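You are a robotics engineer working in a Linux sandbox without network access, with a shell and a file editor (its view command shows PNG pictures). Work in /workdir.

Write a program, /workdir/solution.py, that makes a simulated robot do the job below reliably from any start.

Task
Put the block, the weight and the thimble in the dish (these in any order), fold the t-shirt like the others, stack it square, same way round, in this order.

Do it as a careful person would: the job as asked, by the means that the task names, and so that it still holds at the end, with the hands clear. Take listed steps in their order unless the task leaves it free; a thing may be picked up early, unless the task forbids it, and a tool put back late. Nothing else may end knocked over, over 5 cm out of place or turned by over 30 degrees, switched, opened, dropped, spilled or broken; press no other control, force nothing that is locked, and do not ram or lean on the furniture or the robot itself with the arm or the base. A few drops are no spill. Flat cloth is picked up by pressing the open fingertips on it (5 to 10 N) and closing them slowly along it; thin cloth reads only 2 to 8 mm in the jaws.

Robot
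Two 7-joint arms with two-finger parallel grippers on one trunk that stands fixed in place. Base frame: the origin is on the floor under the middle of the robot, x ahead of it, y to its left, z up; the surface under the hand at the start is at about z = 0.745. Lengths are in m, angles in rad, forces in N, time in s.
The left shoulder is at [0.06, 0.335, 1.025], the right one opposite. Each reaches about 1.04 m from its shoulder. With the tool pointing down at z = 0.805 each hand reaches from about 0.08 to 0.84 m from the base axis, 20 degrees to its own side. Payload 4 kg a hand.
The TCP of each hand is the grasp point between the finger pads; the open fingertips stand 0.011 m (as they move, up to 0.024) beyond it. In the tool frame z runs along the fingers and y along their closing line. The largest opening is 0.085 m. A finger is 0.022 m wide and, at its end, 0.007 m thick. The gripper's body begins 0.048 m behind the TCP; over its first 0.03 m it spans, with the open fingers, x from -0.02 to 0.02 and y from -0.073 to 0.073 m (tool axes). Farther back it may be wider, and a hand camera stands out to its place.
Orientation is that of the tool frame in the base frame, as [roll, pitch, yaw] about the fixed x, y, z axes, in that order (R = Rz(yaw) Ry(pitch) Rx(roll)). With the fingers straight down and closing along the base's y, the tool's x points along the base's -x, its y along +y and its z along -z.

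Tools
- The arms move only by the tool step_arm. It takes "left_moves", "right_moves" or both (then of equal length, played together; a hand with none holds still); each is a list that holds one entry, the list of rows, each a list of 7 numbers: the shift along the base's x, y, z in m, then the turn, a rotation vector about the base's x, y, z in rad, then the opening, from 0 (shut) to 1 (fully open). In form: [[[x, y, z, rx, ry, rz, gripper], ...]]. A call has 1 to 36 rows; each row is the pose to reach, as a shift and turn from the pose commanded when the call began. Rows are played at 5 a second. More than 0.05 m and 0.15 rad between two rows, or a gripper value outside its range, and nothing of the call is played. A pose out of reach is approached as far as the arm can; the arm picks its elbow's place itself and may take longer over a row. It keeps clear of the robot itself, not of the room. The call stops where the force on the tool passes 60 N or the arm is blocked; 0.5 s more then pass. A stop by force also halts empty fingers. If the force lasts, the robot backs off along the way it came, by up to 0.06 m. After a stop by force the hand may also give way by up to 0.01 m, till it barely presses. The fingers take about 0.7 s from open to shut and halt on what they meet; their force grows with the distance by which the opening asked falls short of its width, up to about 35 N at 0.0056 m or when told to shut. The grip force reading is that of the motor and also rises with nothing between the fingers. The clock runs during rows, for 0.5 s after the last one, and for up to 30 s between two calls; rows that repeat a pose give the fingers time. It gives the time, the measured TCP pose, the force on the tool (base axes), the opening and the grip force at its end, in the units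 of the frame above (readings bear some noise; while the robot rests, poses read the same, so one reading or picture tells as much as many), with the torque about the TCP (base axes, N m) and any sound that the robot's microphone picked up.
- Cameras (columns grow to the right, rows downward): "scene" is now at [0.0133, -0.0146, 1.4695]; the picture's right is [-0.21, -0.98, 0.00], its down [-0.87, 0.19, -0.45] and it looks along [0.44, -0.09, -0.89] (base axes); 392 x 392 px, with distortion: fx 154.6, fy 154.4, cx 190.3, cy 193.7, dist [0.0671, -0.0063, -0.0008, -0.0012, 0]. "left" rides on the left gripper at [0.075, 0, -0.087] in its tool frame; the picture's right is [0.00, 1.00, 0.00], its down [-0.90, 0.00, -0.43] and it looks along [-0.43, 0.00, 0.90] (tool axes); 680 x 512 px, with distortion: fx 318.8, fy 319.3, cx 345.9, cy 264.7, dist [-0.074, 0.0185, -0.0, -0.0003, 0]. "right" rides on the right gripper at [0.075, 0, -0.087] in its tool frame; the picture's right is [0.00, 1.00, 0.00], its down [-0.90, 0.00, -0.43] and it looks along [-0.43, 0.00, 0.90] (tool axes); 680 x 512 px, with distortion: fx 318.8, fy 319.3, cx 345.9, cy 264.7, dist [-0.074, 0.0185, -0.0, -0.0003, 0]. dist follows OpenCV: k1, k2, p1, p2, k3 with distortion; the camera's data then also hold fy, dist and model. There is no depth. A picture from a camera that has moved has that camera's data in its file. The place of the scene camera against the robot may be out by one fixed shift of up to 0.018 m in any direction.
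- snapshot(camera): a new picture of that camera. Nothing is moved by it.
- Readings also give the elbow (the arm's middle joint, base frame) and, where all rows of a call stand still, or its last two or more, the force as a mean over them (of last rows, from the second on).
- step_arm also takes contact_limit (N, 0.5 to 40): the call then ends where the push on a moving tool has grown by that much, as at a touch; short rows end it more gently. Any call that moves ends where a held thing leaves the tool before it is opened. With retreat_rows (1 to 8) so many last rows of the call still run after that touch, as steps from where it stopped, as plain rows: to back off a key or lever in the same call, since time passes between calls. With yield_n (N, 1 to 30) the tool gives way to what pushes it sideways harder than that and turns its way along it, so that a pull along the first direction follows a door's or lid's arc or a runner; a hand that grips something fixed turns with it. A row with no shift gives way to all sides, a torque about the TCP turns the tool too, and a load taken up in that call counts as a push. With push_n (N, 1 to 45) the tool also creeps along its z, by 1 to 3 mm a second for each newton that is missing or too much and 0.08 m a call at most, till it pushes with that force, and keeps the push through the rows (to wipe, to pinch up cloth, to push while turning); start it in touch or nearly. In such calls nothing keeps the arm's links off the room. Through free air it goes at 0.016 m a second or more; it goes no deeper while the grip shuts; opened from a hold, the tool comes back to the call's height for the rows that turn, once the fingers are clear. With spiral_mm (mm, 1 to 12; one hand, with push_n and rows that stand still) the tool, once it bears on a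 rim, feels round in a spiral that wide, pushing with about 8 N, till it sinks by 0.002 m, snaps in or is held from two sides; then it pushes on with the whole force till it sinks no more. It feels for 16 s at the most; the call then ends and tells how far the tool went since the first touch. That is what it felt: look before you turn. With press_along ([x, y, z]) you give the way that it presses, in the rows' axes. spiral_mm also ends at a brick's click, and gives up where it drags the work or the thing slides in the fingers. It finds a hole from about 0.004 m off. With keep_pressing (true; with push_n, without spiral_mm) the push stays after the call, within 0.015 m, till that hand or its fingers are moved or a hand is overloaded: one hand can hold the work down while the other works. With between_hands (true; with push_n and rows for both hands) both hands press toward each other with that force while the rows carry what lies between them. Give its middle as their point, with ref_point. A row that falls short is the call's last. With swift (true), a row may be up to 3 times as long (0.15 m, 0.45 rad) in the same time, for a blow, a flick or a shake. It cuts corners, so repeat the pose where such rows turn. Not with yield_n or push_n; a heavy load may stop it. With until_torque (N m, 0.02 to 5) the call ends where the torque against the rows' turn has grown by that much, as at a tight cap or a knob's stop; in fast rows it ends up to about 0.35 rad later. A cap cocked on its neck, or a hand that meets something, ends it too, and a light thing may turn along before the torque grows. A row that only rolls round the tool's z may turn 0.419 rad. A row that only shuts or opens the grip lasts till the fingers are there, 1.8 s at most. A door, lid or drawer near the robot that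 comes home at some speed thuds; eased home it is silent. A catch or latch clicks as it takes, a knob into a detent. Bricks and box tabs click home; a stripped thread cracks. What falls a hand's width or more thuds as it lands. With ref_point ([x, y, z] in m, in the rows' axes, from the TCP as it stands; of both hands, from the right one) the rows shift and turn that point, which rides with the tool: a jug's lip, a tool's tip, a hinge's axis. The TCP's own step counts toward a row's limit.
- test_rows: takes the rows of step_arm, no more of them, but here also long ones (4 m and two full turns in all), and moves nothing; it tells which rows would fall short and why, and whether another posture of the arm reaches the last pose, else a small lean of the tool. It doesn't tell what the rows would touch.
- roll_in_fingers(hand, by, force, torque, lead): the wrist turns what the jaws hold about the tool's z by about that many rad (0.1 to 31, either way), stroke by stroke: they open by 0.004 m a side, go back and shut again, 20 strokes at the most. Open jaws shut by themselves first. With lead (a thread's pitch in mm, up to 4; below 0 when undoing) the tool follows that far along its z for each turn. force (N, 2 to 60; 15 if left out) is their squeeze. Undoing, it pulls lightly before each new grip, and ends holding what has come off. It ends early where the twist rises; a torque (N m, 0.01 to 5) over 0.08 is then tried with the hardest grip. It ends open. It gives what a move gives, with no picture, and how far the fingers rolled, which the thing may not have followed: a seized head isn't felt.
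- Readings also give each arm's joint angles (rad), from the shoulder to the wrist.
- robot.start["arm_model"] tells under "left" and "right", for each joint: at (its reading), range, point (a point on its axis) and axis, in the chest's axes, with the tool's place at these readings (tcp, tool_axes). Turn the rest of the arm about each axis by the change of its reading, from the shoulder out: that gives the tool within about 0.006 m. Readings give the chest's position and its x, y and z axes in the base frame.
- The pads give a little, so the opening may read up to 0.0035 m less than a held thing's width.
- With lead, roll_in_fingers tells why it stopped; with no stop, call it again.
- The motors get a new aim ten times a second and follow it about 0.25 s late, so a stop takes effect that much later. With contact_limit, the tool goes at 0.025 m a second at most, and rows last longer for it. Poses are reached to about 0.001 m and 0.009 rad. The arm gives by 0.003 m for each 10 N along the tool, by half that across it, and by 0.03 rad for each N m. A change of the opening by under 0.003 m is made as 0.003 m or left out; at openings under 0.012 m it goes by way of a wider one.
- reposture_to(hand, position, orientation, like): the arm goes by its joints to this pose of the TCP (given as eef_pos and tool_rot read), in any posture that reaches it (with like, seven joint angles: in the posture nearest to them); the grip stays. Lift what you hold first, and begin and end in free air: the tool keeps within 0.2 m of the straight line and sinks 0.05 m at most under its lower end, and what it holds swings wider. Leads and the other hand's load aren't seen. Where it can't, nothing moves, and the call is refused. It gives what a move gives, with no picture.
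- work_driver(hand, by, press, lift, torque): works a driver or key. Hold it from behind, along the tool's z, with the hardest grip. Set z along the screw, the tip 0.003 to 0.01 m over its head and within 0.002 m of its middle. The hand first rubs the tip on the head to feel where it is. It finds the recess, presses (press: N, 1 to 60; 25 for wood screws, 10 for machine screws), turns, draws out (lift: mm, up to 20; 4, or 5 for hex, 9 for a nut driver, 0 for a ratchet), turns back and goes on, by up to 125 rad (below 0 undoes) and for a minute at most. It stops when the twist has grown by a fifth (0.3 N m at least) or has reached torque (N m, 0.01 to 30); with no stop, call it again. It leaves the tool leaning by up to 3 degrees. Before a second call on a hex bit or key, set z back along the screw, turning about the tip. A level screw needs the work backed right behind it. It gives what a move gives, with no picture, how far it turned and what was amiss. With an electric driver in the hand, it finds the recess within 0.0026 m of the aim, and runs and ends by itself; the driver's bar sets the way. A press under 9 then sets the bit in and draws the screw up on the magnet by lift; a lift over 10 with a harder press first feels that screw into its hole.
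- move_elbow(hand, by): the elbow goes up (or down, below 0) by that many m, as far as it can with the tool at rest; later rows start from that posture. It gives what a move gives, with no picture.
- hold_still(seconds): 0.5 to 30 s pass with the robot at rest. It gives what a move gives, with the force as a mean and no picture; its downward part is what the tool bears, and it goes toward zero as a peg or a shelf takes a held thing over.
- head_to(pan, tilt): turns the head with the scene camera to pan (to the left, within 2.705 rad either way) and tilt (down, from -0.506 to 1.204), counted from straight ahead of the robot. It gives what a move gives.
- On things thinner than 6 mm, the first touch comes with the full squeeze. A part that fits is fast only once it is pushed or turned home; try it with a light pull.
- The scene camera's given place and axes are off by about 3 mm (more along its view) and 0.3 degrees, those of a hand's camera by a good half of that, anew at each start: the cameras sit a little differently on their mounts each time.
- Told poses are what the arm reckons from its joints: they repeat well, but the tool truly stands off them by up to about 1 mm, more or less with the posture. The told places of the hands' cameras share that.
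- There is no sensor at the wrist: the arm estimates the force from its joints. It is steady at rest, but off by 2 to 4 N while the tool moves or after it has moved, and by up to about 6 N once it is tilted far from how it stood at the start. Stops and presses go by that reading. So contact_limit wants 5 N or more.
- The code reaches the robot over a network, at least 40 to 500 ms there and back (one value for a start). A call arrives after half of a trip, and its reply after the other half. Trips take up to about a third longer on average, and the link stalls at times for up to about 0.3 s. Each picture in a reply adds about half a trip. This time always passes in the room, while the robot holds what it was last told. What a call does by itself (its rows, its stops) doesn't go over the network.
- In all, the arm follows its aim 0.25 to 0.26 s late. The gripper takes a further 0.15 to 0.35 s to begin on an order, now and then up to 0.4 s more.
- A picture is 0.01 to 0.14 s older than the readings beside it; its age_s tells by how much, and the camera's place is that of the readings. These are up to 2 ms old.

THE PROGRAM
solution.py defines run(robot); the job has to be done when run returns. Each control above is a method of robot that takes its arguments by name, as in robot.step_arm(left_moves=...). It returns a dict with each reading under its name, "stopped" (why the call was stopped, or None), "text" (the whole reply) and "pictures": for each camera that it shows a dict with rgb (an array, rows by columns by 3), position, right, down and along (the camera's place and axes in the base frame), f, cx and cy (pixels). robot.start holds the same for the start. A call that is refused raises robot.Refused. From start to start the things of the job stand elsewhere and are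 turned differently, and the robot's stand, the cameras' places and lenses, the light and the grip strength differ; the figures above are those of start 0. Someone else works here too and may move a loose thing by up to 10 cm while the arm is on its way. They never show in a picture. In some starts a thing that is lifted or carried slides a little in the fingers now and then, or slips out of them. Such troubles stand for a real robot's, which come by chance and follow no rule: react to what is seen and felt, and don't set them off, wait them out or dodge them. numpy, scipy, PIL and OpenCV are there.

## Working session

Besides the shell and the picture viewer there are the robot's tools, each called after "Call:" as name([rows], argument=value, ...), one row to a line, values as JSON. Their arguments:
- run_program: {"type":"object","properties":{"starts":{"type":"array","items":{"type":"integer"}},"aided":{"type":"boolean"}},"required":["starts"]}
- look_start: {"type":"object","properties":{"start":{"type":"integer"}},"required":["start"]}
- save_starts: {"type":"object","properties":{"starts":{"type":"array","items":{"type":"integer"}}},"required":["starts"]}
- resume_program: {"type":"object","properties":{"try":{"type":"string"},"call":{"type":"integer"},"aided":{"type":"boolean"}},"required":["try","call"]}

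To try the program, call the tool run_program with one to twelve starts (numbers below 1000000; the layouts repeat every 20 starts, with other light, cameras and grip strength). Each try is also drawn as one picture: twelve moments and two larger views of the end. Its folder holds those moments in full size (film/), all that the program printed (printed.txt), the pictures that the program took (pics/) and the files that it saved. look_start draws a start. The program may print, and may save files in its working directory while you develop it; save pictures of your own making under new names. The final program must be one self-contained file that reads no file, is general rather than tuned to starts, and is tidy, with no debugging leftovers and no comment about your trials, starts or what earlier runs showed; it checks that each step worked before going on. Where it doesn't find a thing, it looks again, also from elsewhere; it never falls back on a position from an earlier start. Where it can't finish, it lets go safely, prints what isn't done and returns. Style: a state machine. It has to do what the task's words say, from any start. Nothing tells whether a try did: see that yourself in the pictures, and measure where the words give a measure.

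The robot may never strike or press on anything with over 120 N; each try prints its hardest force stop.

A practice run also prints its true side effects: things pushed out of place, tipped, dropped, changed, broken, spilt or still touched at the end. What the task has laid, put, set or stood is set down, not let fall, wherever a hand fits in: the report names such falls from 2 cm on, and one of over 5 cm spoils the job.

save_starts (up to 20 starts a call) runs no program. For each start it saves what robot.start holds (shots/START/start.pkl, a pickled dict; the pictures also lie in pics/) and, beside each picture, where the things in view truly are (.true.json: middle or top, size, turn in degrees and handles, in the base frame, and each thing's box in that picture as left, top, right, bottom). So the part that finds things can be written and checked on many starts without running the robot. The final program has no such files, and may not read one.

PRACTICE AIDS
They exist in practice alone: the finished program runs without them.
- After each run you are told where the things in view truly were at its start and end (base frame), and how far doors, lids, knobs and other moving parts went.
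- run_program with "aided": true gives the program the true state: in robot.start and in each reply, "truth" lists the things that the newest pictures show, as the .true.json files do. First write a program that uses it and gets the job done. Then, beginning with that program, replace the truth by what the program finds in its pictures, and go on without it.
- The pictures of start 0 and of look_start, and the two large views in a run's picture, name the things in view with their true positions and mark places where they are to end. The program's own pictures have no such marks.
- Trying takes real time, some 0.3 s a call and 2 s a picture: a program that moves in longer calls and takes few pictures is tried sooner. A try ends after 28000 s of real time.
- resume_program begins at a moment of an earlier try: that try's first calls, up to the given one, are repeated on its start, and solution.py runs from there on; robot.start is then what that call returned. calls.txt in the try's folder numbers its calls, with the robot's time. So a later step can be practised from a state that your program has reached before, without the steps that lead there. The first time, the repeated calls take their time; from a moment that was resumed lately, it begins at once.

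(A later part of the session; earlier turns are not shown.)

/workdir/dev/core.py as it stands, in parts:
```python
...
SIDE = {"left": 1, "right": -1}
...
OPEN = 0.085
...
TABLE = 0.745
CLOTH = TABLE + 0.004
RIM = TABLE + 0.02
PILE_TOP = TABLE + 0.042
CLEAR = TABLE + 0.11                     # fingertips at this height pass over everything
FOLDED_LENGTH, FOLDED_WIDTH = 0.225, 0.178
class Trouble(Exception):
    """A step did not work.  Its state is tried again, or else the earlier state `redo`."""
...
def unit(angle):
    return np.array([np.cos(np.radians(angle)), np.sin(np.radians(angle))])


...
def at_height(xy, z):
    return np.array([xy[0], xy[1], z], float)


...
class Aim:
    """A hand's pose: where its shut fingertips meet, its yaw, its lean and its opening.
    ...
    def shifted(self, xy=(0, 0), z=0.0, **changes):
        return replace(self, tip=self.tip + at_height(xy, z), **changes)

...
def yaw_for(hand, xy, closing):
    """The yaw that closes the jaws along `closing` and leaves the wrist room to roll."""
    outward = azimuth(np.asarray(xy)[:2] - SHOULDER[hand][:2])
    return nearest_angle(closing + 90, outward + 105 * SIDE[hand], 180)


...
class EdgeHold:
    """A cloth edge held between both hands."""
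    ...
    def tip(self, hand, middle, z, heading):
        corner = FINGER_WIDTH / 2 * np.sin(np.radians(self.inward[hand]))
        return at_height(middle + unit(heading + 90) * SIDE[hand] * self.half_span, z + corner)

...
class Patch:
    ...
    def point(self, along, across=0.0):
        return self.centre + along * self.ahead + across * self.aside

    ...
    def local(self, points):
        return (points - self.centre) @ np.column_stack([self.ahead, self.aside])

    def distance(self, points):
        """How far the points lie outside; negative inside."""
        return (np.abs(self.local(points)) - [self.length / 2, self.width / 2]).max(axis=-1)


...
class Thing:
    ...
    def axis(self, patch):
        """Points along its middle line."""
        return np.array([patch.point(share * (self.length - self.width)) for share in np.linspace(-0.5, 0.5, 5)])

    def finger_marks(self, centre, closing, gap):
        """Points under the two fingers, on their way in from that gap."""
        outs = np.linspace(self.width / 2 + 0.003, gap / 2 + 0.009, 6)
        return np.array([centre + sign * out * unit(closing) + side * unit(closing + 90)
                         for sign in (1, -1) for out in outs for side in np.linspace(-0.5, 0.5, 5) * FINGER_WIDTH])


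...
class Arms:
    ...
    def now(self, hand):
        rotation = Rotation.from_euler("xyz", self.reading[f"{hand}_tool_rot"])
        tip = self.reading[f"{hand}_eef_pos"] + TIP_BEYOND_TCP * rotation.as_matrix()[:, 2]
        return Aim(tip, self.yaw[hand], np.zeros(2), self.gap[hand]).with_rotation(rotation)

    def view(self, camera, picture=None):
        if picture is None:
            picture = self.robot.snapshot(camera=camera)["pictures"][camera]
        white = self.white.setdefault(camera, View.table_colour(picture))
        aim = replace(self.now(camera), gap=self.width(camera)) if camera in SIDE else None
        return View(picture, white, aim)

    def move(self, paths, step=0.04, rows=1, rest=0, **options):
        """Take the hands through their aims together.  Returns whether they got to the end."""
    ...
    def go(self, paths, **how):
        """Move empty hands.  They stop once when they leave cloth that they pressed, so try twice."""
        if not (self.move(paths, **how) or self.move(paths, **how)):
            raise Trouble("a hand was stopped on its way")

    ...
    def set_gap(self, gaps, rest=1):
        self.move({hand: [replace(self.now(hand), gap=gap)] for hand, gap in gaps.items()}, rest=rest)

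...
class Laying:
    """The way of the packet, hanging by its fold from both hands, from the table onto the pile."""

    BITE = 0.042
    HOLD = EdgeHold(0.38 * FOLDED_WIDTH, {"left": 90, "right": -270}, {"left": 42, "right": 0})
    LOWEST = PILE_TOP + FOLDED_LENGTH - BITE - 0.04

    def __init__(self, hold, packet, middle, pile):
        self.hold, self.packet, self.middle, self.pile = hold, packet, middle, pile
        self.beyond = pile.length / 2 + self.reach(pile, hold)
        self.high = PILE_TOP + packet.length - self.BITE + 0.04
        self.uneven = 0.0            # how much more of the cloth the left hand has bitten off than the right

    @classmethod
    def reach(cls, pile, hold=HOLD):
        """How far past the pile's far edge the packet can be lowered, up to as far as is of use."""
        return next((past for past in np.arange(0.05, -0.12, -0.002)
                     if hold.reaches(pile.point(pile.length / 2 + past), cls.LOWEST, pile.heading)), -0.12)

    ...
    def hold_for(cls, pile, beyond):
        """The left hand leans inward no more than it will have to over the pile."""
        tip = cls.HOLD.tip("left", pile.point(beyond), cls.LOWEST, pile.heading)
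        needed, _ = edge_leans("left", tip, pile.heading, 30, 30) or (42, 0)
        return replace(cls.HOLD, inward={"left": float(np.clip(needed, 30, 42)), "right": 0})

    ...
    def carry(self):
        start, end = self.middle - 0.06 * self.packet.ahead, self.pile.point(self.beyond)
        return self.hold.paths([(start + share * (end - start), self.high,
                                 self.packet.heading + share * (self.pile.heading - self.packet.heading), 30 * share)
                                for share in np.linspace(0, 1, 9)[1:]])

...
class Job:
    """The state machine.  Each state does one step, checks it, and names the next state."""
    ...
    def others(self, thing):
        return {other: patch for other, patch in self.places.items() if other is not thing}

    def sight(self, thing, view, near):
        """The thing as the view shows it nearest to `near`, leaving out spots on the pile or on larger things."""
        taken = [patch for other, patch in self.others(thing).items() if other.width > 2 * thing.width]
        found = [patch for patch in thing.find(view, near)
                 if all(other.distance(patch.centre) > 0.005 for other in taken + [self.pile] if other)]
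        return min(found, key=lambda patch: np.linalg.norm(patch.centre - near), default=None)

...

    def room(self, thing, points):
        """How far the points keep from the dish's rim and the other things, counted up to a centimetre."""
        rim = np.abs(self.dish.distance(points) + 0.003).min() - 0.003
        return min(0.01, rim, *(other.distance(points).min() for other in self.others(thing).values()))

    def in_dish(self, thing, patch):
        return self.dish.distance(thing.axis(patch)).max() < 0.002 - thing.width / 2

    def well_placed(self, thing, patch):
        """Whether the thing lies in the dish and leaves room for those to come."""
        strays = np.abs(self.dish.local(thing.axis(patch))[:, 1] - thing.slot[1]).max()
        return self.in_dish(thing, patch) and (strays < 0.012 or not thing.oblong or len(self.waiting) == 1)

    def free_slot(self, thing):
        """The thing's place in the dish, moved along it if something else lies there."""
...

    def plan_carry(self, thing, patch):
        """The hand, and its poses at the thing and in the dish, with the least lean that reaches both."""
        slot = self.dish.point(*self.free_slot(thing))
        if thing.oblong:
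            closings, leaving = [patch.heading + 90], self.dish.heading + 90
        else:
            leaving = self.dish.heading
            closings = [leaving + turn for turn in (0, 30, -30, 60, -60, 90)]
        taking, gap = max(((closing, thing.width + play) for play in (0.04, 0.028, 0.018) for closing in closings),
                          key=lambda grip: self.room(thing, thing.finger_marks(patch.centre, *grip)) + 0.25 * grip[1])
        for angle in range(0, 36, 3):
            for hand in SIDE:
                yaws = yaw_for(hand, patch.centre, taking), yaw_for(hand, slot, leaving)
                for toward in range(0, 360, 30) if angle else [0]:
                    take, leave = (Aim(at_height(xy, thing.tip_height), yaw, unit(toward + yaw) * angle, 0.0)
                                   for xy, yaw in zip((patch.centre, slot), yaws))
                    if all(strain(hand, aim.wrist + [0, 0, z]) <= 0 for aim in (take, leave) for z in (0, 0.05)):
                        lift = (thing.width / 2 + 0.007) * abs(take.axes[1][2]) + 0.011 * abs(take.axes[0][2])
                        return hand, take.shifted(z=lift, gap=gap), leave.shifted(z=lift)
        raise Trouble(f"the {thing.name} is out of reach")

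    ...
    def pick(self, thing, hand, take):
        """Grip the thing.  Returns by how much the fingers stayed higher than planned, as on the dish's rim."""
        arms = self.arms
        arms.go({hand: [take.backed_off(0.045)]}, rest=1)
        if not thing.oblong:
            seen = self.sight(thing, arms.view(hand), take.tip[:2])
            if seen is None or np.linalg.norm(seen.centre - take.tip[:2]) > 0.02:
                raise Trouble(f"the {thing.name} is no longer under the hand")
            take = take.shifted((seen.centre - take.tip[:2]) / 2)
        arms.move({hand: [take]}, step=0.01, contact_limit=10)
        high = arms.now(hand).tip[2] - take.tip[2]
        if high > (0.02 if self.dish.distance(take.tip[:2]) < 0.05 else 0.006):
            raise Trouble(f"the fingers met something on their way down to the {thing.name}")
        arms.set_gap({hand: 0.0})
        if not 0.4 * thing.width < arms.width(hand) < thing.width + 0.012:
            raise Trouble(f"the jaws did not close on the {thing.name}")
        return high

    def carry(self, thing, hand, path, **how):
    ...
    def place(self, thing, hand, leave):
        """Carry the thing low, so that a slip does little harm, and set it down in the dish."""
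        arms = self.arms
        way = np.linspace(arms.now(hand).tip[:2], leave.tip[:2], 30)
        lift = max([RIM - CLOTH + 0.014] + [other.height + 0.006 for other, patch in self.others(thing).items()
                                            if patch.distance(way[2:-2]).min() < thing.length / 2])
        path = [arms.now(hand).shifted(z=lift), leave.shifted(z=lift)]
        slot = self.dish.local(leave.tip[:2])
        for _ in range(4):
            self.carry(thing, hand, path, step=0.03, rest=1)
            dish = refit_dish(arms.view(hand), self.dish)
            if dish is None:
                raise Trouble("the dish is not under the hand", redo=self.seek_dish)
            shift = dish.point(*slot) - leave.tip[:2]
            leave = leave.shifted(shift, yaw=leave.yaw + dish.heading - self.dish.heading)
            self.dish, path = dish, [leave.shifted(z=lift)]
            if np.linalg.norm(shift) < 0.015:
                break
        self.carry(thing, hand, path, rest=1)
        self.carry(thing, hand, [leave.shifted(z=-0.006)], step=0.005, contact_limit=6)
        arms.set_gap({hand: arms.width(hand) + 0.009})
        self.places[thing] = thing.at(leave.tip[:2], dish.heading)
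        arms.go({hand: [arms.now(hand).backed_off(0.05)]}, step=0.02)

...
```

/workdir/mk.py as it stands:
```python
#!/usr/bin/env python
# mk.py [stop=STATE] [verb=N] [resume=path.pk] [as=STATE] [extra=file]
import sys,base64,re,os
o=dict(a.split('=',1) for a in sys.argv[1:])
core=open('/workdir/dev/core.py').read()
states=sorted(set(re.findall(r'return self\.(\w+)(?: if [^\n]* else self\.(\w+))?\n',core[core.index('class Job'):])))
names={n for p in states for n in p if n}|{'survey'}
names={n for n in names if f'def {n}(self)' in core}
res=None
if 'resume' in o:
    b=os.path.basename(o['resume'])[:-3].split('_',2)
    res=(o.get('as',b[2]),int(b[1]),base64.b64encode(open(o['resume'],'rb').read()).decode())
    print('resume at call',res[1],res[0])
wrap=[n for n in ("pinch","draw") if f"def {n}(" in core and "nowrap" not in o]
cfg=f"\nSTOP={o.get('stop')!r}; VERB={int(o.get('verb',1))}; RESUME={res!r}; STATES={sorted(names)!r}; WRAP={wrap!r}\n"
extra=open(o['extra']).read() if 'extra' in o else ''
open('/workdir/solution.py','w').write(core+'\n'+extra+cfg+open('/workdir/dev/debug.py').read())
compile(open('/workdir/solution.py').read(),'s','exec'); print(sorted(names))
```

View /workdir/tmp/a.png

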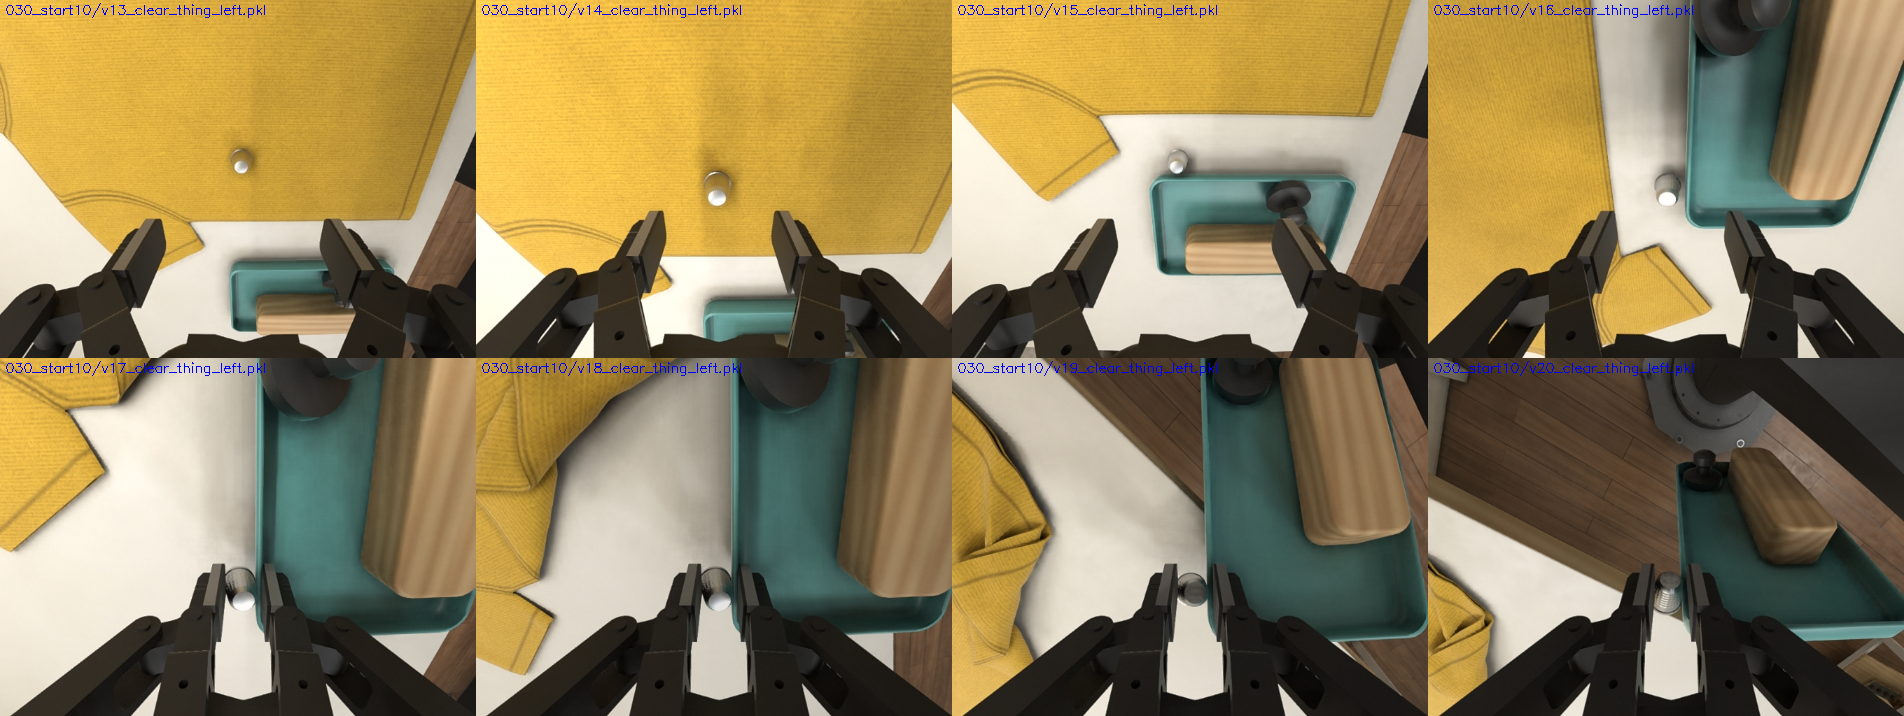

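```bash
cd /workdir; python - <<'E'
p='dev/core.py'; s=open(p).read()
def rep(a,b):
    global s
    assert s.count(a)==1,(s.count(a),a); s=s.replace(a,b)
rep('''    def room(self, thing, points):
        """How far the points keep from the dish's rim and the other things, counted up to a centimetre."""
        rim = np.abs(self.dish.distance(points) + 0.003).min() - 0.003
        return min(0.01, rim, *(other.distance(points).min() for other in self.others(thing).values()))
''','''    def room_to_rim(self, points):
        """How far the points keep from the dish's rim; negative if they reach over it."""
        outside = self.dish.distance(points.mean(axis=0)) > -RIM_WIDTH / 2
        return self.dish.distance(points).min() if outside else -self.dish.distance(points).max() - RIM_WIDTH

    def room(self, thing, points):
        """How far the points keep from the rim and the other things, counted up to a centimetre."""
        return min(0.01, self.room_to_rim(points),
                   *(other.distance(points).min() for other in self.others(thing).values()))
''')
rep('''RIM = TABLE + 0.02
''','''RIM = TABLE + 0.02
RIM_WIDTH = 0.006
''')
rep('''    def plan_carry(self, thing, patch):
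        """The hand, and its poses at the thing and in the dish, with the least lean that reaches both."""
        slot = self.dish.point(*self.free_slot(thing))
        if thing.oblong:
            closings, leaving = [patch.heading + 90], self.dish.heading + 90
        else:
            leaving = self.dish.heading
            closings = [leaving + turn for turn in (0, 30, -30, 60, -60, 90)]
        taking, gap = max(((closing, thing.width + play) for play in (0.04, 0.028, 0.018) for closing in closings),
                          key=lambda grip: self.room(thing, thing.finger_marks(patch.centre, *grip)) + 0.25 * grip[1])
        for angle in range(0, 36, 3):
            for hand in SIDE:
                yaws = yaw_for(hand, patch.centre, taking), yaw_for(hand, slot, leaving)
                for toward in range(0, 360, 30) if angle else [0]:
                    take, leave = (Aim(at_height(xy, thing.tip_height), yaw, unit(toward + yaw) * angle, 0.0)
                                   for xy, yaw in zip((patch.centre, slot), yaws))
''','''    def plan_grip(self, thing, patch):
        """The place, closing line and opening that leave the fingers most room, and how low they may go."""
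        closings = [patch.heading + 90] if thing.oblong else self.dish.heading + np.array([0, 30, -30, 60, -60, 90])
        grips = [(patch.centre + aside * unit(closing + 90), closing, thing.width + play)
                 for aside in (0, 0.004, -0.004) for play in (0.04, 0.028, 0.018) for closing in closings]
        grip = max(grips, key=lambda grip: self.room(thing, thing.finger_marks(*grip)) + 0.25 * grip[2]
                   - 0.5 * np.linalg.norm(grip[0] - patch.centre))
        over_rim = self.room_to_rim(thing.finger_marks(*grip)) < -0.002 and TABLE + thing.height > RIM + 0.01
        return *grip, RIM if over_rim else thing.tip_height

    def plan_carry(self, thing, patch):
        """The hand, and its poses at the thing and in the dish, with the least lean that reaches both."""
        spot, taking, gap, height = self.plan_grip(thing, patch)
        slot, leaving = self.dish.point(*self.free_slot(thing)), self.dish.heading + 90 * thing.oblong
        for angle in range(0, 36, 3):
            for hand in SIDE:
                yaws = yaw_for(hand, spot, taking), yaw_for(hand, slot, leaving)
                for toward in range(0, 360, 30) if angle else [0]:
                    take, leave = (Aim(at_height(xy, height), yaw, unit(toward + yaw) * angle, 0.0)
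                                   for xy, yaw in zip((spot, slot), yaws))
''')
rep('''            seen = self.sight(thing, arms.view(hand), take.tip[:2])
            if seen is None or np.linalg.norm(seen.centre - take.tip[:2]) > 0.02:
                raise Trouble(f"the {thing.name} is no longer under the hand")
            take = take.shifted((seen.centre - take.tip[:2]) / 2)
''','''            before = self.places[thing].centre
            seen = self.sight(thing, arms.view(hand), before)
            if seen is None or np.linalg.norm(seen.centre - before) > 0.02:
                raise Trouble(f"the {thing.name} is no longer under the hand")
            take = take.shifted((seen.centre - before) / 2)
''')
rep('''        path = [arms.now(hand).shifted(z=lift), leave.shifted(z=lift)]
        slot = self.dish.local(leave.tip[:2])
        for _ in range(4):
''','''        lifted = arms.now(hand).shifted(z=lift)
        path = [lifted, leave.shifted(z=lift)]
        slot = self.dish.local(leave.tip[:2])
        for _ in range(2):
''')
rep('''            if np.linalg.norm(shift) < 0.015:
                break
        self.carry(thing, hand, path, rest=1)
''','''            if np.linalg.norm(shift) < 0.015:
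                break
        else:
            self.carry(thing, hand, [lifted], step=0.02)
            raise Trouble("the dish moves along with the hand", redo=self.seek_dish)
        self.carry(thing, hand, path, rest=1)
''')
rep('''    HOLD = EdgeHold(0.38 * FOLDED_WIDTH, {"left": 90, "right": -270}, {"left": 42, "right": 0})
''','''    HOLD = EdgeHold(0.38 * FOLDED_WIDTH, {"left": 90, "right": -270}, {"left": 42, "right": 0})
    SHUT = replace(HOLD, half_span=0.058)        # the leaning fingers creep inward as they pinch
''')
rep("def reach(cls, pile, hold=HOLD):","def reach(cls, pile, hold=SHUT):")
rep('tip = cls.HOLD.tip("left", pile.point(beyond)','tip = cls.SHUT.tip("left", pile.point(beyond)')
open(p,'w').write(s)
E
cat tmp/lay.py; cat > dev/x5.py <<'E'
import random
_carry=Job.carry; _slipped=set()
def _c(self,thing,hand,path,**how):
    if len(path)==2 and thing.name not in _slipped and random.random()<0.9:
        _slipped.add(thing.name)
        d=np.linalg.norm(path[1].tip-path[0].tip); back=random.choice({'block':[0.05,0.06,0.08,0.1,0.11,0.12],'weight':[0.015,0.03,0.045,0.06,0.07],'thimble':[0.035,0.04,0.045,0.05,0.055]}[thing.name])
        t=max(0,1-back/d)
        self.arms.move({hand:[path[0],path[0].toward(path[1],t)]},step=0.03); self.arms.set_gap({hand:min(OPEN,thing.width+0.02)},rest=2); self.arms.move({hand:[self.arms.now(hand).shifted(z=0.05)]}); self.arms.set_gap({hand:0.0})
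        print(f'[drop {thing.name} {back}]',end=' ')
        path=[self.arms.now(hand)]
    return _carry(self,thing,hand,path,**how)
Job.carry=_c
E
./mk.py extra=dev/x5.py verb=0 stop=fold_left; python tmp/lay.py | tail -24
```

```text
import json,glob,numpy as np
def layout(i):
    T=[]
    for c in ('scene','left','right'):
        T+=json.load(open(f'/workdir/shots/{i}/pics/000_{c}.true.json'))['things']
    sh=[t for t in T if t['name']=='yellow t-shirt'][0]
    p=max([t for t in T if t['name'].startswith('folded')],key=lambda t:t['centre'][2])
    return sh,p,T
if __name__=='__main__':
  L=np.array([0.06,0.335]);Rr=np.array([0.06,-0.335])
  for i in range(20):
    sh,p,T=layout(i)
    x0=sh['own_corners'][0][0]; y0=sh['neck'][1]
    a=np.radians(p['yaw']+90); u=np.array([np.cos(a),np.sin(a)]); v=np.array([-u[1],u[0]]); c=np.array(p['centre'][:2])
    fl=c+0.115*u+0.08*v; nl=c-0.095*u+0.08*v; nr=c-0.095*u-0.07*v; nm=c-0.1*u
    print(i,f"x0={x0:.3f} y0={y0:.3f} pile={c} ax={np.degrees(a):.0f} L far-left {np.linalg.norm(fl-L):.3f} near-left {np.linalg.norm(nl-L):.3f}  R near-right {np.linalg.norm(nr-Rr):.3f} near-mid {np.linalg.norm(nm-Rr):.3f} wall gap {c[1]-(y0-0.633):.3f}")
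['check_dish', 'check_stack', 'clear_thing', 'ease_pile', 'fold_half', 'fold_left', 'fold_right', 'leave_packet', 'seek_dish', 'shift_shirt', 'stack', 'survey', 'turn_packet']
0 x0=0.287 y0=-0.117 pile=[ 0.424 -0.479] ax=-8 L far-left 0.896 near-left 0.774  R near-right 0.328 near-mid 0.295 wall gap 0.271
1 x0=0.237 y0=-0.217 pile=[ 0.392 -0.597] ax=10 L far-left 0.938 near-left 0.898  R near-right 0.428 near-mid 0.364 wall gap 0.253
2 x0=0.237 y0=-0.067 pile=[ 0.361 -0.462] ax=-3 L far-left 0.836 near-left 0.743  R near-right 0.279 near-mid 0.235 wall gap 0.238
3 x0=0.237 y0=-0.117 pile=[ 0.428 -0.522] ax=26 L far-left 0.854 near-left 0.863  R near-right 0.428 near-mid 0.361 wall gap 0.228
4 x0=0.387 y0=-0.067 pile=[ 0.504 -0.412] ax=9 L far-left 0.848 near-left 0.762  R near-right 0.395 near-mid 0.357 wall gap 0.288
5 x0=0.337 y0=-0.067 pile=[ 0.489 -0.449] ax=25 L far-left 0.830 near-left 0.813  R near-right 0.431 near-mid 0.373 wall gap 0.251
6 x0=0.237 y0=-0.067 pile=[ 0.34 -0.43] ax=-1 L far-left 0.793 near-left 0.708  R near-right 0.246 near-mid 0.203 wall gap 0.270
7 x0=0.287 y0=-0.167 pile=[ 0.502 -0.568] ax=-12 L far-left 1.023 near-left 0.884  R near-right 0.437 near-mid 0.404 wall gap 0.232
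8 x0=0.337 y0=-0.217 pile=[ 0.458 -0.605] ax=6 L far-left 0.987 near-left 0.919  R near-right 0.468 near-mid 0.410 wall gap 0.245
9 x0=0.287 y0=-0.067 pile=[ 0.47  -0.442] ax=-2 L far-left 0.877 near-left 0.763  R near-right 0.358 near-mid 0.327 wall gap 0.258
10 x0=0.387 y0=-0.167 pile=[ 0.595 -0.56 ] ax=-18 L far-left 1.085 near-left 0.919  R near-right 0.498 near-mid 0.481 wall gap 0.240
11 x0=0.287 y0=-0.067 pile=[ 0.466 -0.462] ax=-2 L far-left 0.891 near-left 0.780  R near-right 0.364 near-mid 0.330 wall gap 0.238
12 x0=0.387 y0=-0.067 pile=[ 0.537 -0.447] ax=10 L far-left 0.894 near-left 0.809  R near-right 0.442 near-mid 0.400 wall gap 0.253
13 x0=0.287 y0=-0.067 pile=[ 0.402 -0.447] ax=1 L far-left 0.835 near-left 0.745  R near-right 0.309 near-mid 0.267 wall gap 0.253
14 x0=0.387 y0=-0.167 pile=[ 0.581 -0.546] ax=-4 L far-left 1.033 near-left 0.904  R near-right 0.503 near-mid 0.468 wall gap 0.254
15 x0=0.287 y0=-0.117 pile=[ 0.421 -0.509] ax=7 L far-left 0.883 near-left 0.818  R near-right 0.375 near-mid 0.321 wall gap 0.241
16 x0=0.387 y0=-0.117 pile=[ 0.586 -0.51 ] ax=-2 L far-left 1.003 near-left 0.877  R near-right 0.492 near-mid 0.459 wall gap 0.240
17 x0=0.237 y0=-0.067 pile=[ 0.349 -0.456] ax=-2 L far-left 0.823 near-left 0.735  R near-right 0.268 near-mid 0.223 wall gap 0.244
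18 x0=0.387 y0=-0.067 pile=[ 0.504 -0.464] ax=9 L far-left 0.889 near-left 0.809  R near-right 0.419 near-mid 0.374 wall gap 0.236
19 x0=0.287 y0=-0.017 pile=[ 0.533 -0.417] ax=18 L far-left 0.849 near-left 0.791  R near-right 0.442 near-mid 0.394 wall gap 0.233
```

Call:
run_program(starts=[0,1,2,3,4,6,8,9,10,11,13,14], aided=true)

```text
start 0: the program ran to its end; ended at 123 s after 83 calls; force stops 0; side effects: none; picture: runs/031_start0/film.png
truly, at the start (base frame, m): block middle [0.377, -0.117, 0.766], turned -87.0 degrees; dish top [0.397, 0.173, 0.749], turned -90.0 degrees; weight middle [0.507, -0.207, 0.765], turned 90.0 degrees; thimble middle [0.487, -0.025, 0.761], turned 93.0 degrees; yellow t-shirt middle [0.518, -0.117, 0.747], its own corners (two of the hem, then the upper outer ends) [[0.287, -0.283, 0.747], [0.287, 0.05, 0.747], [0.633, 0.136, 0.748], [0.633, -0.369, 0.748]], the middle of its top edge [0.721, -0.117, 0.747], 100% lying open; dish middle [0.397, 0.173, 0.755], turned -90.0 degrees; folded yellow t-shirt middle [0.424, -0.479, 0.776], turned -98.0 degrees; folded yellow t-shirt middle [0.434, -0.482, 0.755], turned -100.0 degrees
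truly, at the end (base frame, m): block middle [0.397, 0.195, 0.766], turned -179.0 degrees; dish top [0.407, 0.172, 0.749], turned -89.0 degrees; weight middle [0.369, 0.141, 0.767], turned 93.0 degrees; thimble middle [0.456, 0.15, 0.761], turned 103.0 degrees; yellow t-shirt middle [0.518, -0.117, 0.747], its own corners (two of the hem, then the upper outer ends) [[0.287, -0.283, 0.747], [0.287, 0.049, 0.747], [0.633, 0.136, 0.748], [0.633, -0.369, 0.748]], the middle of its top edge [0.721, -0.117, 0.747], 100% lying open; dish middle [0.407, 0.172, 0.755], turned -89.0 degrees; folded yellow t-shirt middle [0.424, -0.479, 0.776], turned -98.0 degrees; folded yellow t-shirt middle [0.434, -0.482, 0.755], turned -100.0 degrees
[drop block 0.12] clear_thing: the block slipped out of the fingers
[drop weight 0.07] clear_thing: the weight slipped out of the fingers
[drop thimble 0.035] clear_thing: the thimble slipped out of the fingers
end c83 real=216

start 1: the program ran to its end; ended at 143 s after 96 calls; force stops 0; side effects: none; picture: runs/031_start1/film.png
truly, at the start (base frame, m): block middle [0.327, -0.217, 0.766], turned -87.0 degrees; dish top [0.347, 0.073, 0.749], turned -90.0 degrees; weight middle [0.457, -0.307, 0.765], turned 90.0 degrees; thimble middle [0.437, -0.127, 0.761], turned 90.0 degrees; yellow t-shirt middle [0.468, -0.217, 0.747], its own corners (two of the hem, then the upper outer ends) [[0.237, -0.384, 0.747], [0.237, -0.051, 0.747], [0.583, 0.035, 0.748], [0.583, -0.469, 0.748]], the middle of its top edge [0.671, -0.217, 0.747], 100% lying open; folded yellow t-shirt middle [0.392, -0.597, 0.776], turned -80.0 degrees; folded yellow t-shirt middle [0.403, -0.585, 0.755], turned -83.0 degrees; dish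 middle [0.347, 0.073, 0.755], turned -90.0 degrees
truly, at the end (base frame, m): block middle [0.341, 0.092, 0.766], turned 179.0 degrees; dish top [0.347, 0.073, 0.749], turned -90.0 degrees; weight middle [0.318, 0.031, 0.775], turned 88.0 degrees; thimble middle [0.395, 0.049, 0.758], turned 95.0 degrees; yellow t-shirt middle [0.468, -0.217, 0.747], its own corners (two of the hem, then the upper outer ends) [[0.237, -0.383, 0.747], [0.237, -0.051, 0.747], [0.583, 0.035, 0.748], [0.583, -0.469, 0.748]], the middle of its top edge [0.671, -0.217, 0.747], 100% lying open; dish middle [0.347, 0.073, 0.755], turned -90.0 degrees; folded yellow t-shirt middle [0.392, -0.597, 0.776], turned -80.0 degrees; folded yellow t-shirt middle [0.403, -0.585, 0.755], turned -83.0 degrees
[drop block 0.05] clear_thing: the block slipped out of the fingers
[drop weight 0.03] clear_thing: the weight slipped out of the fingers
[drop thimble 0.055] clear_thing: the thimble slipped out of the fingers
check_dish: the weight is not well inside the dish
check_dish: the weight is not well inside the dish
check_dish: the weight is not well inside the dish
check_dish: the weight is not well inside the dish
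check_dish: the weight is not well inside the dish
check_dish: the weight is not well inside the dish
Stopped because the weight is not well inside the dish. Not done: the weight is not in the dish; the t-shirt is not folded; the t-shirt is not stacked square on the pile.
end c96 real=219

start 2: the program ran to its end; ended at 131 s after 93 calls; force stops 0; side effects: none; picture: runs/031_start2/film.png
truly, at the start (base frame, m): block middle [0.327, -0.067, 0.766], turned -87.0 degrees; dish top [0.347, 0.223, 0.749], turned -90.0 degrees; weight middle [0.457, -0.157, 0.765], turned 90.0 degrees; thimble middle [0.438, 0.024, 0.761], turned 101.0 degrees; yellow t-shirt middle [0.468, -0.067, 0.747], its own corners (two of the hem, then the upper outer ends) [[0.237, -0.233, 0.747], [0.236, 0.1, 0.747], [0.583, 0.186, 0.748], [0.583, -0.319, 0.748]], the middle of its top edge [0.671, -0.067, 0.747], 100% lying open; dish middle [0.347, 0.223, 0.755], turned -90.0 degrees; folded yellow t-shirt middle [0.361, -0.462, 0.776], turned -93.0 degrees; folded yellow t-shirt middle [0.371, -0.461, 0.755], turned -95.0 degrees
truly, at the end (base frame, m): block middle [0.344, 0.242, 0.766], turned 179.0 degrees; dish top [0.347, 0.222, 0.749], turned -90.0 degrees; weight middle [0.304, 0.184, 0.767], turned 89.0 degrees; thimble middle [0.395, 0.192, 0.761], turned 101.0 degrees; yellow t-shirt middle [0.468, -0.067, 0.747], its own corners (two of the hem, then the upper outer ends) [[0.237, -0.233, 0.747], [0.236, 0.1, 0.747], [0.583, 0.186, 0.748], [0.583, -0.319, 0.748]], the middle of its top edge [0.671, -0.067, 0.747], 100% lying open; dish middle [0.347, 0.222, 0.755], turned -90.0 degrees; folded yellow t-shirt middle [0.361, -0.462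, 0.776], turned -93.0 degrees; folded yellow t-shirt middle [0.371, -0.461, 0.755], turned -95.0 degrees
[drop block 0.08] clear_thing: the block slipped out of the fingers
[drop weight 0.03] clear_thing: the weight slipped out of the fingers
clear_thing: the weight is no longer under the hand
clear_thing: the weight is no longer under the hand
[drop thimble 0.055] clear_thing: the thimble slipped out of the fingers
end c93 real=220

start 3: the program ran to its end; ended at 94 s after 62 calls; force stops 0; side effects: none; picture: runs/031_start3/film.png
truly, at the start (base frame, m): block middle [0.327, -0.117, 0.766], turned -87.0 degrees; dish top [0.347, 0.173, 0.749], turned -90.0 degrees; weight middle [0.449, -0.206, 0.765], turned 87.0 degrees; thimble middle [0.437, -0.027, 0.761], turned 90.0 degrees; yellow t-shirt middle [0.468, -0.117, 0.747], its own corners (two of the hem, then the upper outer ends) [[0.237, -0.284, 0.747], [0.237, 0.049, 0.747], [0.583, 0.135, 0.748], [0.583, -0.369, 0.748]], the middle of its top edge [0.671, -0.117, 0.747], 100% lying open; dish middle [0.347, 0.173, 0.755], turned -90.0 degrees; folded yellow t-shirt middle [0.428, -0.522, 0.776], turned -64.0 degrees; folded yellow t-shirt middle [0.434, -0.517, 0.755], turned -66.0 degrees
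truly, at the end (base frame, m): block middle [0.345, 0.203, 0.766], turned 175.0 degrees; dish top [0.347, 0.173, 0.749], turned -90.0 degrees; weight middle [0.313, 0.161, 0.766], turned -40.0 degrees; thimble middle [0.397, 0.142, 0.761], turned 88.0 degrees; yellow t-shirt middle [0.468, -0.117, 0.747], its own corners (two of the hem, then the upper outer ends) [[0.237, -0.284, 0.747], [0.237, 0.049, 0.747], [0.583, 0.135, 0.748], [0.583, -0.369, 0.748]], the middle of its top edge [0.671, -0.117, 0.747], 100% lying open; dish middle [0.347, 0.173, 0.755], turned -90.0 degrees; folded yellow t-shirt middle [0.428, -0.522, 0.776], turned -64.0 degrees; folded yellow t-shirt middle [0.434, -0.517, 0.755], turned -66.0 degrees
[drop weight 0.03] clear_thing: the weight slipped out of the fingers
[drop thimble 0.05] clear_thing: the thimble slipped out of the fingers
end c62 real=156

start 4: the program ran to its end; ended at 166 s after 97 calls; force stops 0; side effects: none; picture: runs/031_start4/film.png
truly, at the start (base frame, m): block middle [0.477, -0.067, 0.766], turned -87.0 degrees; dish top [0.497, 0.223, 0.749], turned -90.0 degrees; weight middle [0.602, -0.155, 0.765], turned 89.0 degrees; thimble middle [0.586, 0.024, 0.761], turned 91.0 degrees; yellow t-shirt middle [0.618, -0.067, 0.747], its own corners (two of the hem, then the upper outer ends) [[0.387, -0.234, 0.747], [0.387, 0.099, 0.747], [0.733, 0.185, 0.748], [0.733, -0.319, 0.748]], the middle of its top edge [0.821, -0.067, 0.747], 100% lying open; folded yellow t-shirt middle [0.504, -0.412, 0.776], turned -81.0 degrees; folded yellow t-shirt middle [0.516, -0.401, 0.755], turned -84.0 degrees; dish middle [0.497, 0.223, 0.755], turned -90.0 degrees
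truly, at the end (base frame, m): block middle [0.508, 0.245, 0.766], turned 0.0 degrees; dish top [0.497, 0.223, 0.749], turned -90.0 degrees; weight middle [0.468, 0.181, 0.775], turned 88.0 degrees; thimble middle [0.545, 0.185, 0.758], turned -155.0 degrees; yellow t-shirt middle [0.618, -0.067, 0.747], its own corners (two of the hem, then the upper outer ends) [[0.387, -0.234, 0.747], [0.387, 0.1, 0.747], [0.733, 0.185, 0.748], [0.733, -0.32, 0.747]], the middle of its top edge [0.821, -0.067, 0.747], 100% lying open; dish middle [0.497, 0.223, 0.755], turned -90.0 degrees; folded yellow t-shirt middle [0.504, -0.412, 0.776], turned -81.0 degrees; folded yellow t-shirt middle [0.516, -0.401, 0.755], turned -84.0 degrees
[drop block 0.1] clear_thing: the block slipped out of the fingers
[drop weight 0.03] clear_thing: the weight slipped out of the fingers
[drop thimble 0.035] clear_thing: the thimble slipped out of the fingers
check_dish: the weight is not well inside the dish
check_dish: the weight is not well inside the dish
check_dish: the weight is not well inside the dish
check_dish: the weight is not well inside the dish
check_dish: the weight is not well inside the dish
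check_dish: the weight is not well inside the dish
Stopped because the weight is not well inside the dish. Not done: the weight is not in the dish; the t-shirt is not folded; the t-shirt is not stacked square on the pile.
end c97 real=315

start 6: the program ran to its end; ended at 155 s after 99 calls; force stops 0; side effects: none; picture: runs/031_start6/film.png
truly, at the start (base frame, m): block middle [0.332, -0.068, 0.766], turned -91.0 degrees; dish top [0.347, 0.223, 0.749], turned -90.0 degrees; weight middle [0.457, -0.157, 0.765], turned 90.0 degrees; thimble middle [0.437, 0.023, 0.761], turned 90.0 degrees; yellow t-shirt middle [0.468, -0.067, 0.747], its own corners (two of the hem, then the upper outer ends) [[0.237, -0.233, 0.747], [0.236, 0.1, 0.747], [0.583, 0.186, 0.748], [0.583, -0.319, 0.748]], the middle of its top edge [0.671, -0.067, 0.747], 100% lying open; dish middle [0.347, 0.223, 0.755], turned -90.0 degrees; folded yellow t-shirt middle [0.34, -0.43, 0.776], turned -91.0 degrees; folded yellow t-shirt middle [0.35, -0.428, 0.755], turned -94.0 degrees
truly, at the end (base frame, m): block middle [0.334, 0.242, 0.766], turned -180.0 degrees; dish top [0.347, 0.223, 0.749], turned -90.0 degrees; weight middle [0.32, 0.181, 0.775], turned 95.0 degrees; thimble middle [0.395, 0.192, 0.758], turned -147.0 degrees; yellow t-shirt middle [0.468, -0.067, 0.747], its own corners (two of the hem, then the upper outer ends) [[0.237, -0.233, 0.747], [0.237, 0.099, 0.747], [0.583, 0.186, 0.747], [0.583, -0.319, 0.747]], the middle of its top edge [0.671, -0.067, 0.747], 100% lying open; dish middle [0.347, 0.223, 0.755], turned -90.0 degrees; folded yellow t-shirt middle [0.34, -0.43, 0.776], turned -91.0 degrees; folded yellow t-shirt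 middle [0.35, -0.428, 0.755], turned -94.0 degrees
[drop block 0.11] clear_thing: the block slipped out of the fingers
[drop weight 0.03] clear_thing: the weight slipped out of the fingers
[drop thimble 0.04] clear_thing: the thimble slipped out of the fingers
check_dish: the weight is not well inside the dish
check_dish: the weight is not well inside the dish
check_dish: the weight is not well inside the dish
check_dish: the weight is not well inside the dish
check_dish: the weight is not well inside the dish
check_dish: the weight is not well inside the dish
Stopped because the weight is not well inside the dish. Not done: the weight is not in the dish; the t-shirt is not folded; the t-shirt is not stacked square on the pile.
end c99 real=288

start 8: the program ran to its end; ended at 147 s after 88 calls; force stops 0; side effects: none; picture: runs/031_start8/film.png
truly, at the start (base frame, m): block middle [0.427, -0.217, 0.766], turned -87.0 degrees; dish top [0.447, 0.073, 0.749], turned -90.0 degrees; weight middle [0.55, -0.308, 0.765], turned 91.0 degrees; thimble middle [0.537, -0.127, 0.761], turned 90.0 degrees; yellow t-shirt middle [0.568, -0.217, 0.747], its own corners (two of the hem, then the upper outer ends) [[0.337, -0.383, 0.747], [0.337, -0.05, 0.747], [0.683, 0.036, 0.748], [0.683, -0.469, 0.748]], the middle of its top edge [0.771, -0.217, 0.747], 100% lying open; dish middle [0.447, 0.073, 0.755], turned -90.0 degrees; folded yellow t-shirt middle [0.458, -0.605, 0.776], turned -84.0 degrees; folded yellow t-shirt middle [0.47, -0.596, 0.755], turned -86.0 degrees
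truly, at the end (base frame, m): block middle [0.436, 0.095, 0.766], turned 180.0 degrees; dish top [0.447, 0.074, 0.749], turned -90.0 degrees; weight middle [0.409, 0.032, 0.766], turned -117.0 degrees; thimble middle [0.499, 0.042, 0.761], turned 90.0 degrees; yellow t-shirt middle [0.568, -0.217, 0.747], its own corners (two of the hem, then the upper outer ends) [[0.337, -0.383, 0.747], [0.338, -0.051, 0.747], [0.683, 0.036, 0.747], [0.683, -0.469, 0.747]], the middle of its top edge [0.771, -0.217, 0.747], 100% lying open; dish middle [0.447, 0.074, 0.755], turned -90.0 degrees; folded yellow t-shirt middle [0.458, -0.605, 0.776], turned -84.0 degrees; folded yellow t-shirt middle [0.47, -0.596, 0.755], turned -86.0 degrees
[drop block 0.1] clear_thing: the block slipped out of the fingers
[drop weight 0.045] clear_thing: the weight slipped out of the fingers
[drop thimble 0.045] clear_thing: the thimble slipped out of the fingers
end c88 real=284

start 9: the program ran to its end; ended at 112 s after 70 calls; force stops 0; side effects: none; picture: runs/031_start9/film.png
truly, at the start (base frame, m): block middle [0.377, -0.067, 0.766], turned -87.0 degrees; dish top [0.397, 0.223, 0.749], turned -90.0 degrees; weight middle [0.507, -0.157, 0.765], turned 90.0 degrees; thimble middle [0.487, 0.023, 0.761], turned 90.0 degrees; yellow t-shirt middle [0.518, -0.067, 0.747], its own corners (two of the hem, then the upper outer ends) [[0.287, -0.233, 0.747], [0.286, 0.1, 0.747], [0.633, 0.186, 0.748], [0.633, -0.319, 0.748]], the middle of its top edge [0.721, -0.067, 0.747], 100% lying open; dish middle [0.397, 0.223, 0.755], turned -90.0 degrees; folded yellow t-shirt middle [0.47, -0.442, 0.776], turned -92.0 degrees; folded yellow t-shirt middle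 [0.48, -0.441, 0.755], turned -94.0 degrees
truly, at the end (base frame, m): block middle [0.404, 0.245, 0.766], turned 0.0 degrees; dish top [0.397, 0.223, 0.749], turned -90.0 degrees; weight middle [0.362, 0.186, 0.774], turned 93.0 degrees; thimble middle [0.446, 0.192, 0.761], turned 91.0 degrees; yellow t-shirt middle [0.518, -0.067, 0.747], its own corners (two of the hem, then the upper outer ends) [[0.287, -0.233, 0.747], [0.286, 0.1, 0.747], [0.633, 0.186, 0.748], [0.633, -0.319, 0.748]], the middle of its top edge [0.721, -0.067, 0.747], 100% lying open; dish middle [0.397, 0.223, 0.755], turned -90.0 degrees; folded yellow t-shirt middle [0.47, -0.442, 0.776], turned -92.0 degrees; folded yellow t-shirt middle [0.48, -0.441, 0.755], turned -94.0 degrees
[drop weight 0.03] clear_thing: the weight slipped out of the fingers
[drop thimble 0.055] clear_thing: the thimble slipped out of the fingers
end c70 real=189

start 10: the program ran to its end; ended at 121 s after 76 calls; force stops 0; side effects: none; picture: runs/031_start10/film.png
truly, at the start (base frame, m): block middle [0.477, -0.167, 0.766], turned -87.0 degrees; dish top [0.497, 0.123, 0.749], turned -90.0 degrees; weight middle [0.607, -0.257, 0.765], turned 90.0 degrees; thimble middle [0.587, -0.077, 0.761], turned 90.0 degrees; yellow t-shirt middle [0.618, -0.167, 0.747], its own corners (two of the hem, then the upper outer ends) [[0.387, -0.333, 0.747], [0.387, 0.0, 0.747], [0.733, 0.086, 0.748], [0.733, -0.419, 0.748]], the middle of its top edge [0.821, -0.167, 0.747], 100% lying open; dish middle [0.497, 0.123, 0.755], turned -90.0 degrees; folded yellow t-shirt middle [0.595, -0.56, 0.776], turned -108.0 degrees; folded yellow t-shirt middle [0.604, -0.558, 0.755],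 turned -111.0 degrees
truly, at the end (base frame, m): block middle [0.488, 0.144, 0.766], turned 180.0 degrees; dish top [0.497, 0.123, 0.749], turned -90.0 degrees; weight middle [0.459, 0.083, 0.766], turned -114.0 degrees; thimble middle [0.541, 0.099, 0.758], turned 91.0 degrees; yellow t-shirt middle [0.618, -0.167, 0.747], its own corners (two of the hem, then the upper outer ends) [[0.387, -0.333, 0.747], [0.387, 0.0, 0.747], [0.733, 0.086, 0.748], [0.733, -0.419, 0.748]], the middle of its top edge [0.821, -0.167, 0.747], 100% lying open; dish middle [0.497, 0.123, 0.755], turned -90.0 degrees; folded yellow t-shirt middle [0.595, -0.56, 0.776], turned -108.0 degrees; folded yellow t-shirt middle [0.604, -0.558, 0.755], turned -111.0 degrees
[drop weight 0.045] clear_thing: the weight slipped out of the fingers
[drop thimble 0.055] clear_thing: the thimble slipped out of the fingers
end c76 real=194

start 11: the program ran to its end; ended at 93 s after 62 calls; force stops 0; side effects: weight was let fall 3 cm into its place; picture: runs/031_start11/film.png
truly, at the start (base frame, m): block middle [0.377, -0.067, 0.766], turned -87.0 degrees; dish top [0.397, 0.223, 0.749], turned -90.0 degrees; weight middle [0.507, -0.157, 0.765], turned 90.0 degrees; thimble middle [0.487, 0.023, 0.761], turned 90.0 degrees; yellow t-shirt middle [0.518, -0.067, 0.747], its own corners (two of the hem, then the upper outer ends) [[0.287, -0.233, 0.747], [0.286, 0.1, 0.747], [0.633, 0.186, 0.748], [0.633, -0.319, 0.748]], the middle of its top edge [0.721, -0.067, 0.747], 100% lying open; dish middle [0.397, 0.223, 0.755], turned -90.0 degrees; folded yellow t-shirt middle [0.466, -0.462, 0.776], turned -92.0 degrees; folded yellow t-shirt middle [0.476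, -0.461, 0.755], turned -94.0 degrees
truly, at the end (base frame, m): block middle [0.391, 0.244, 0.766], turned 178.0 degrees; dish top [0.397, 0.223, 0.749], turned -90.0 degrees; weight middle [0.36, 0.185, 0.767], turned 90.0 degrees; thimble middle [0.441, 0.196, 0.758], turned 143.0 degrees; yellow t-shirt middle [0.518, -0.067, 0.747], its own corners (two of the hem, then the upper outer ends) [[0.287, -0.233, 0.747], [0.286, 0.1, 0.747], [0.633, 0.186, 0.748], [0.633, -0.319, 0.748]], the middle of its top edge [0.721, -0.067, 0.747], 100% lying open; dish middle [0.397, 0.223, 0.755], turned -90.0 degrees; folded yellow t-shirt middle [0.466, -0.462, 0.776], turned -92.0 degrees; folded yellow t-shirt middle [0.476, -0.461, 0.755], turned -94.0 degrees
[drop weight 0.015] clear_thing: the weight slipped out of the fingers
[drop thimble 0.04] clear_thing: the thimble slipped out of the fingers
end c62 real=157

start 13: the program ran to its end; ended at 119 s after 73 calls; force stops 0; side effects: none; picture: runs/031_start13/film.png
truly, at the start (base frame, m): block middle [0.377, -0.067, 0.766], turned -87.0 degrees; dish top [0.397, 0.223, 0.749], turned -90.0 degrees; weight middle [0.507, -0.157, 0.765], turned 90.0 degrees; thimble middle [0.487, 0.023, 0.761], turned 90.0 degrees; yellow t-shirt middle [0.518, -0.067, 0.747], its own corners (two of the hem, then the upper outer ends) [[0.287, -0.233, 0.747], [0.286, 0.1, 0.747], [0.633, 0.186, 0.748], [0.633, -0.319, 0.748]], the middle of its top edge [0.721, -0.067, 0.747], 100% lying open; folded yellow t-shirt middle [0.402, -0.447, 0.776], turned -89.0 degrees; folded yellow t-shirt middle [0.412, -0.443, 0.755], turned -92.0 degrees; dish middle [0.397, 0.223, 0.755], turned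 -90.0 degrees
truly, at the end (base frame, m): block middle [0.389, 0.242, 0.766], turned 180.0 degrees; dish top [0.397, 0.222, 0.749], turned -90.0 degrees; weight middle [0.361, 0.192, 0.767], turned 90.0 degrees; thimble middle [0.446, 0.177, 0.758], turned 14.0 degrees; yellow t-shirt middle [0.518, -0.067, 0.747], its own corners (two of the hem, then the upper outer ends) [[0.287, -0.233, 0.747], [0.286, 0.1, 0.747], [0.633, 0.186, 0.748], [0.633, -0.319, 0.748]], the middle of its top edge [0.721, -0.067, 0.747], 100% lying open; dish middle [0.397, 0.222, 0.755], turned -90.0 degrees; folded yellow t-shirt middle [0.402, -0.447, 0.776], turned -89.0 degrees; folded yellow t-shirt middle [0.412, -0.443, 0.755], turned -92.0 degrees
[drop block 0.08] clear_thing: the block slipped out of the fingers
[drop thimble 0.04] clear_thing: the thimble slipped out of the fingers
end c73 real=196

start 14: the program ran to its end; ended at 144 s after 87 calls; force stops 0; side effects: none; picture: runs/031_start14/film.png
truly, at the start (base frame, m): block middle [0.477, -0.167, 0.766], turned -87.0 degrees; dish top [0.497, 0.123, 0.749], turned -90.0 degrees; weight middle [0.61, -0.254, 0.765], turned 89.0 degrees; thimble middle [0.587, -0.077, 0.761], turned 90.0 degrees; yellow t-shirt middle [0.618, -0.167, 0.747], its own corners (two of the hem, then the upper outer ends) [[0.387, -0.333, 0.747], [0.387, 0.0, 0.747], [0.733, 0.086, 0.748], [0.733, -0.419, 0.748]], the middle of its top edge [0.821, -0.167, 0.747], 100% lying open; dish middle [0.497, 0.123, 0.755], turned -90.0 degrees; folded yellow t-shirt middle [0.581, -0.546, 0.776], turned -94.0 degrees; folded yellow t-shirt middle [0.591, -0.547, 0.755], turned -97.0 degrees
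truly, at the end (base frame, m): block middle [0.485, 0.143, 0.766], turned -180.0 degrees; dish top [0.497, 0.124, 0.749], turned -90.0 degrees; weight middle [0.456, 0.083, 0.766], turned -102.0 degrees; thimble middle [0.547, 0.091, 0.758], turned 58.0 degrees; yellow t-shirt middle [0.618, -0.167, 0.747], its own corners (two of the hem, then the upper outer ends) [[0.387, -0.333, 0.747], [0.388, 0.0, 0.747], [0.733, 0.086, 0.748], [0.733, -0.419, 0.748]], the middle of its top edge [0.821, -0.167, 0.747], 100% lying open; dish middle [0.497, 0.124, 0.755], turned -90.0 degrees; folded yellow t-shirt middle [0.581, -0.546, 0.776], turned -94.0 degrees; folded yellow t-shirt middle [0.591, -0.547, 0.755], turned -97.0 degrees
[drop block 0.11] clear_thing: the block slipped out of the fingers
[drop weight 0.045] clear_thing: the weight slipped out of the fingers
[drop thimble 0.045] clear_thing: the thimble slipped out of the fingers
end c87 real=232
```

```bash
cd /workdir; python - <<'E'
p='dev/core.py'; s=open(p).read()
def rep(a,b):
    global s
    assert s.count(a)==1,(s.count(a),a); s=s.replace(a,b)
rep('''    def in_dish(self, thing, patch):
        return self.dish.distance(thing.axis(patch)).max() < 0.002 - thing.width / 2

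    def well_placed(self, thing, patch):
        """Whether the thing lies in the dish and leaves room for those to come."""
        strays = np.abs(self.dish.local(thing.axis(patch))[:, 1] - thing.slot[1]).max()
        return self.in_dish(thing, patch) and (strays < 0.012 or not thing.oblong or len(self.waiting) == 1)
''','''    def in_dish(self, thing, patch, margin=-0.002):
        return self.dish.distance(thing.axis(patch)).max() < -margin - thing.width / 2

    def well_placed(self, thing, patch):
        """Whether the thing lies in the dish, clear of the rim, and leaves room for those to come."""
        strays = np.abs(self.dish.local(thing.axis(patch))[:, 1] - thing.slot[1]).max()
        in_the_way = thing.oblong and strays > 0.012 and len(self.waiting) > 1
        return self.in_dish(thing, patch, margin=0.22 * thing.width) and not in_the_way
''')
open(p,'w').write(s)
E
sed -i "s/'weight':\[[^]]*\]/'weight':[0.02,0.025,0.03,0.03,0.035]/; s/'block':\[[^]]*\]/'block':[0.045,0.055,0.065,0.07,0.09]/" dev/x5.py
./mk.py extra=dev/x5.py verb=0 stop=fold_left
```

```text
['check_dish', 'check_stack', 'clear_thing', 'ease_pile', 'fold_half', 'fold_left', 'fold_right', 'leave_packet', 'seek_dish', 'shift_shirt', 'stack', 'survey', 'turn_packet']
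```

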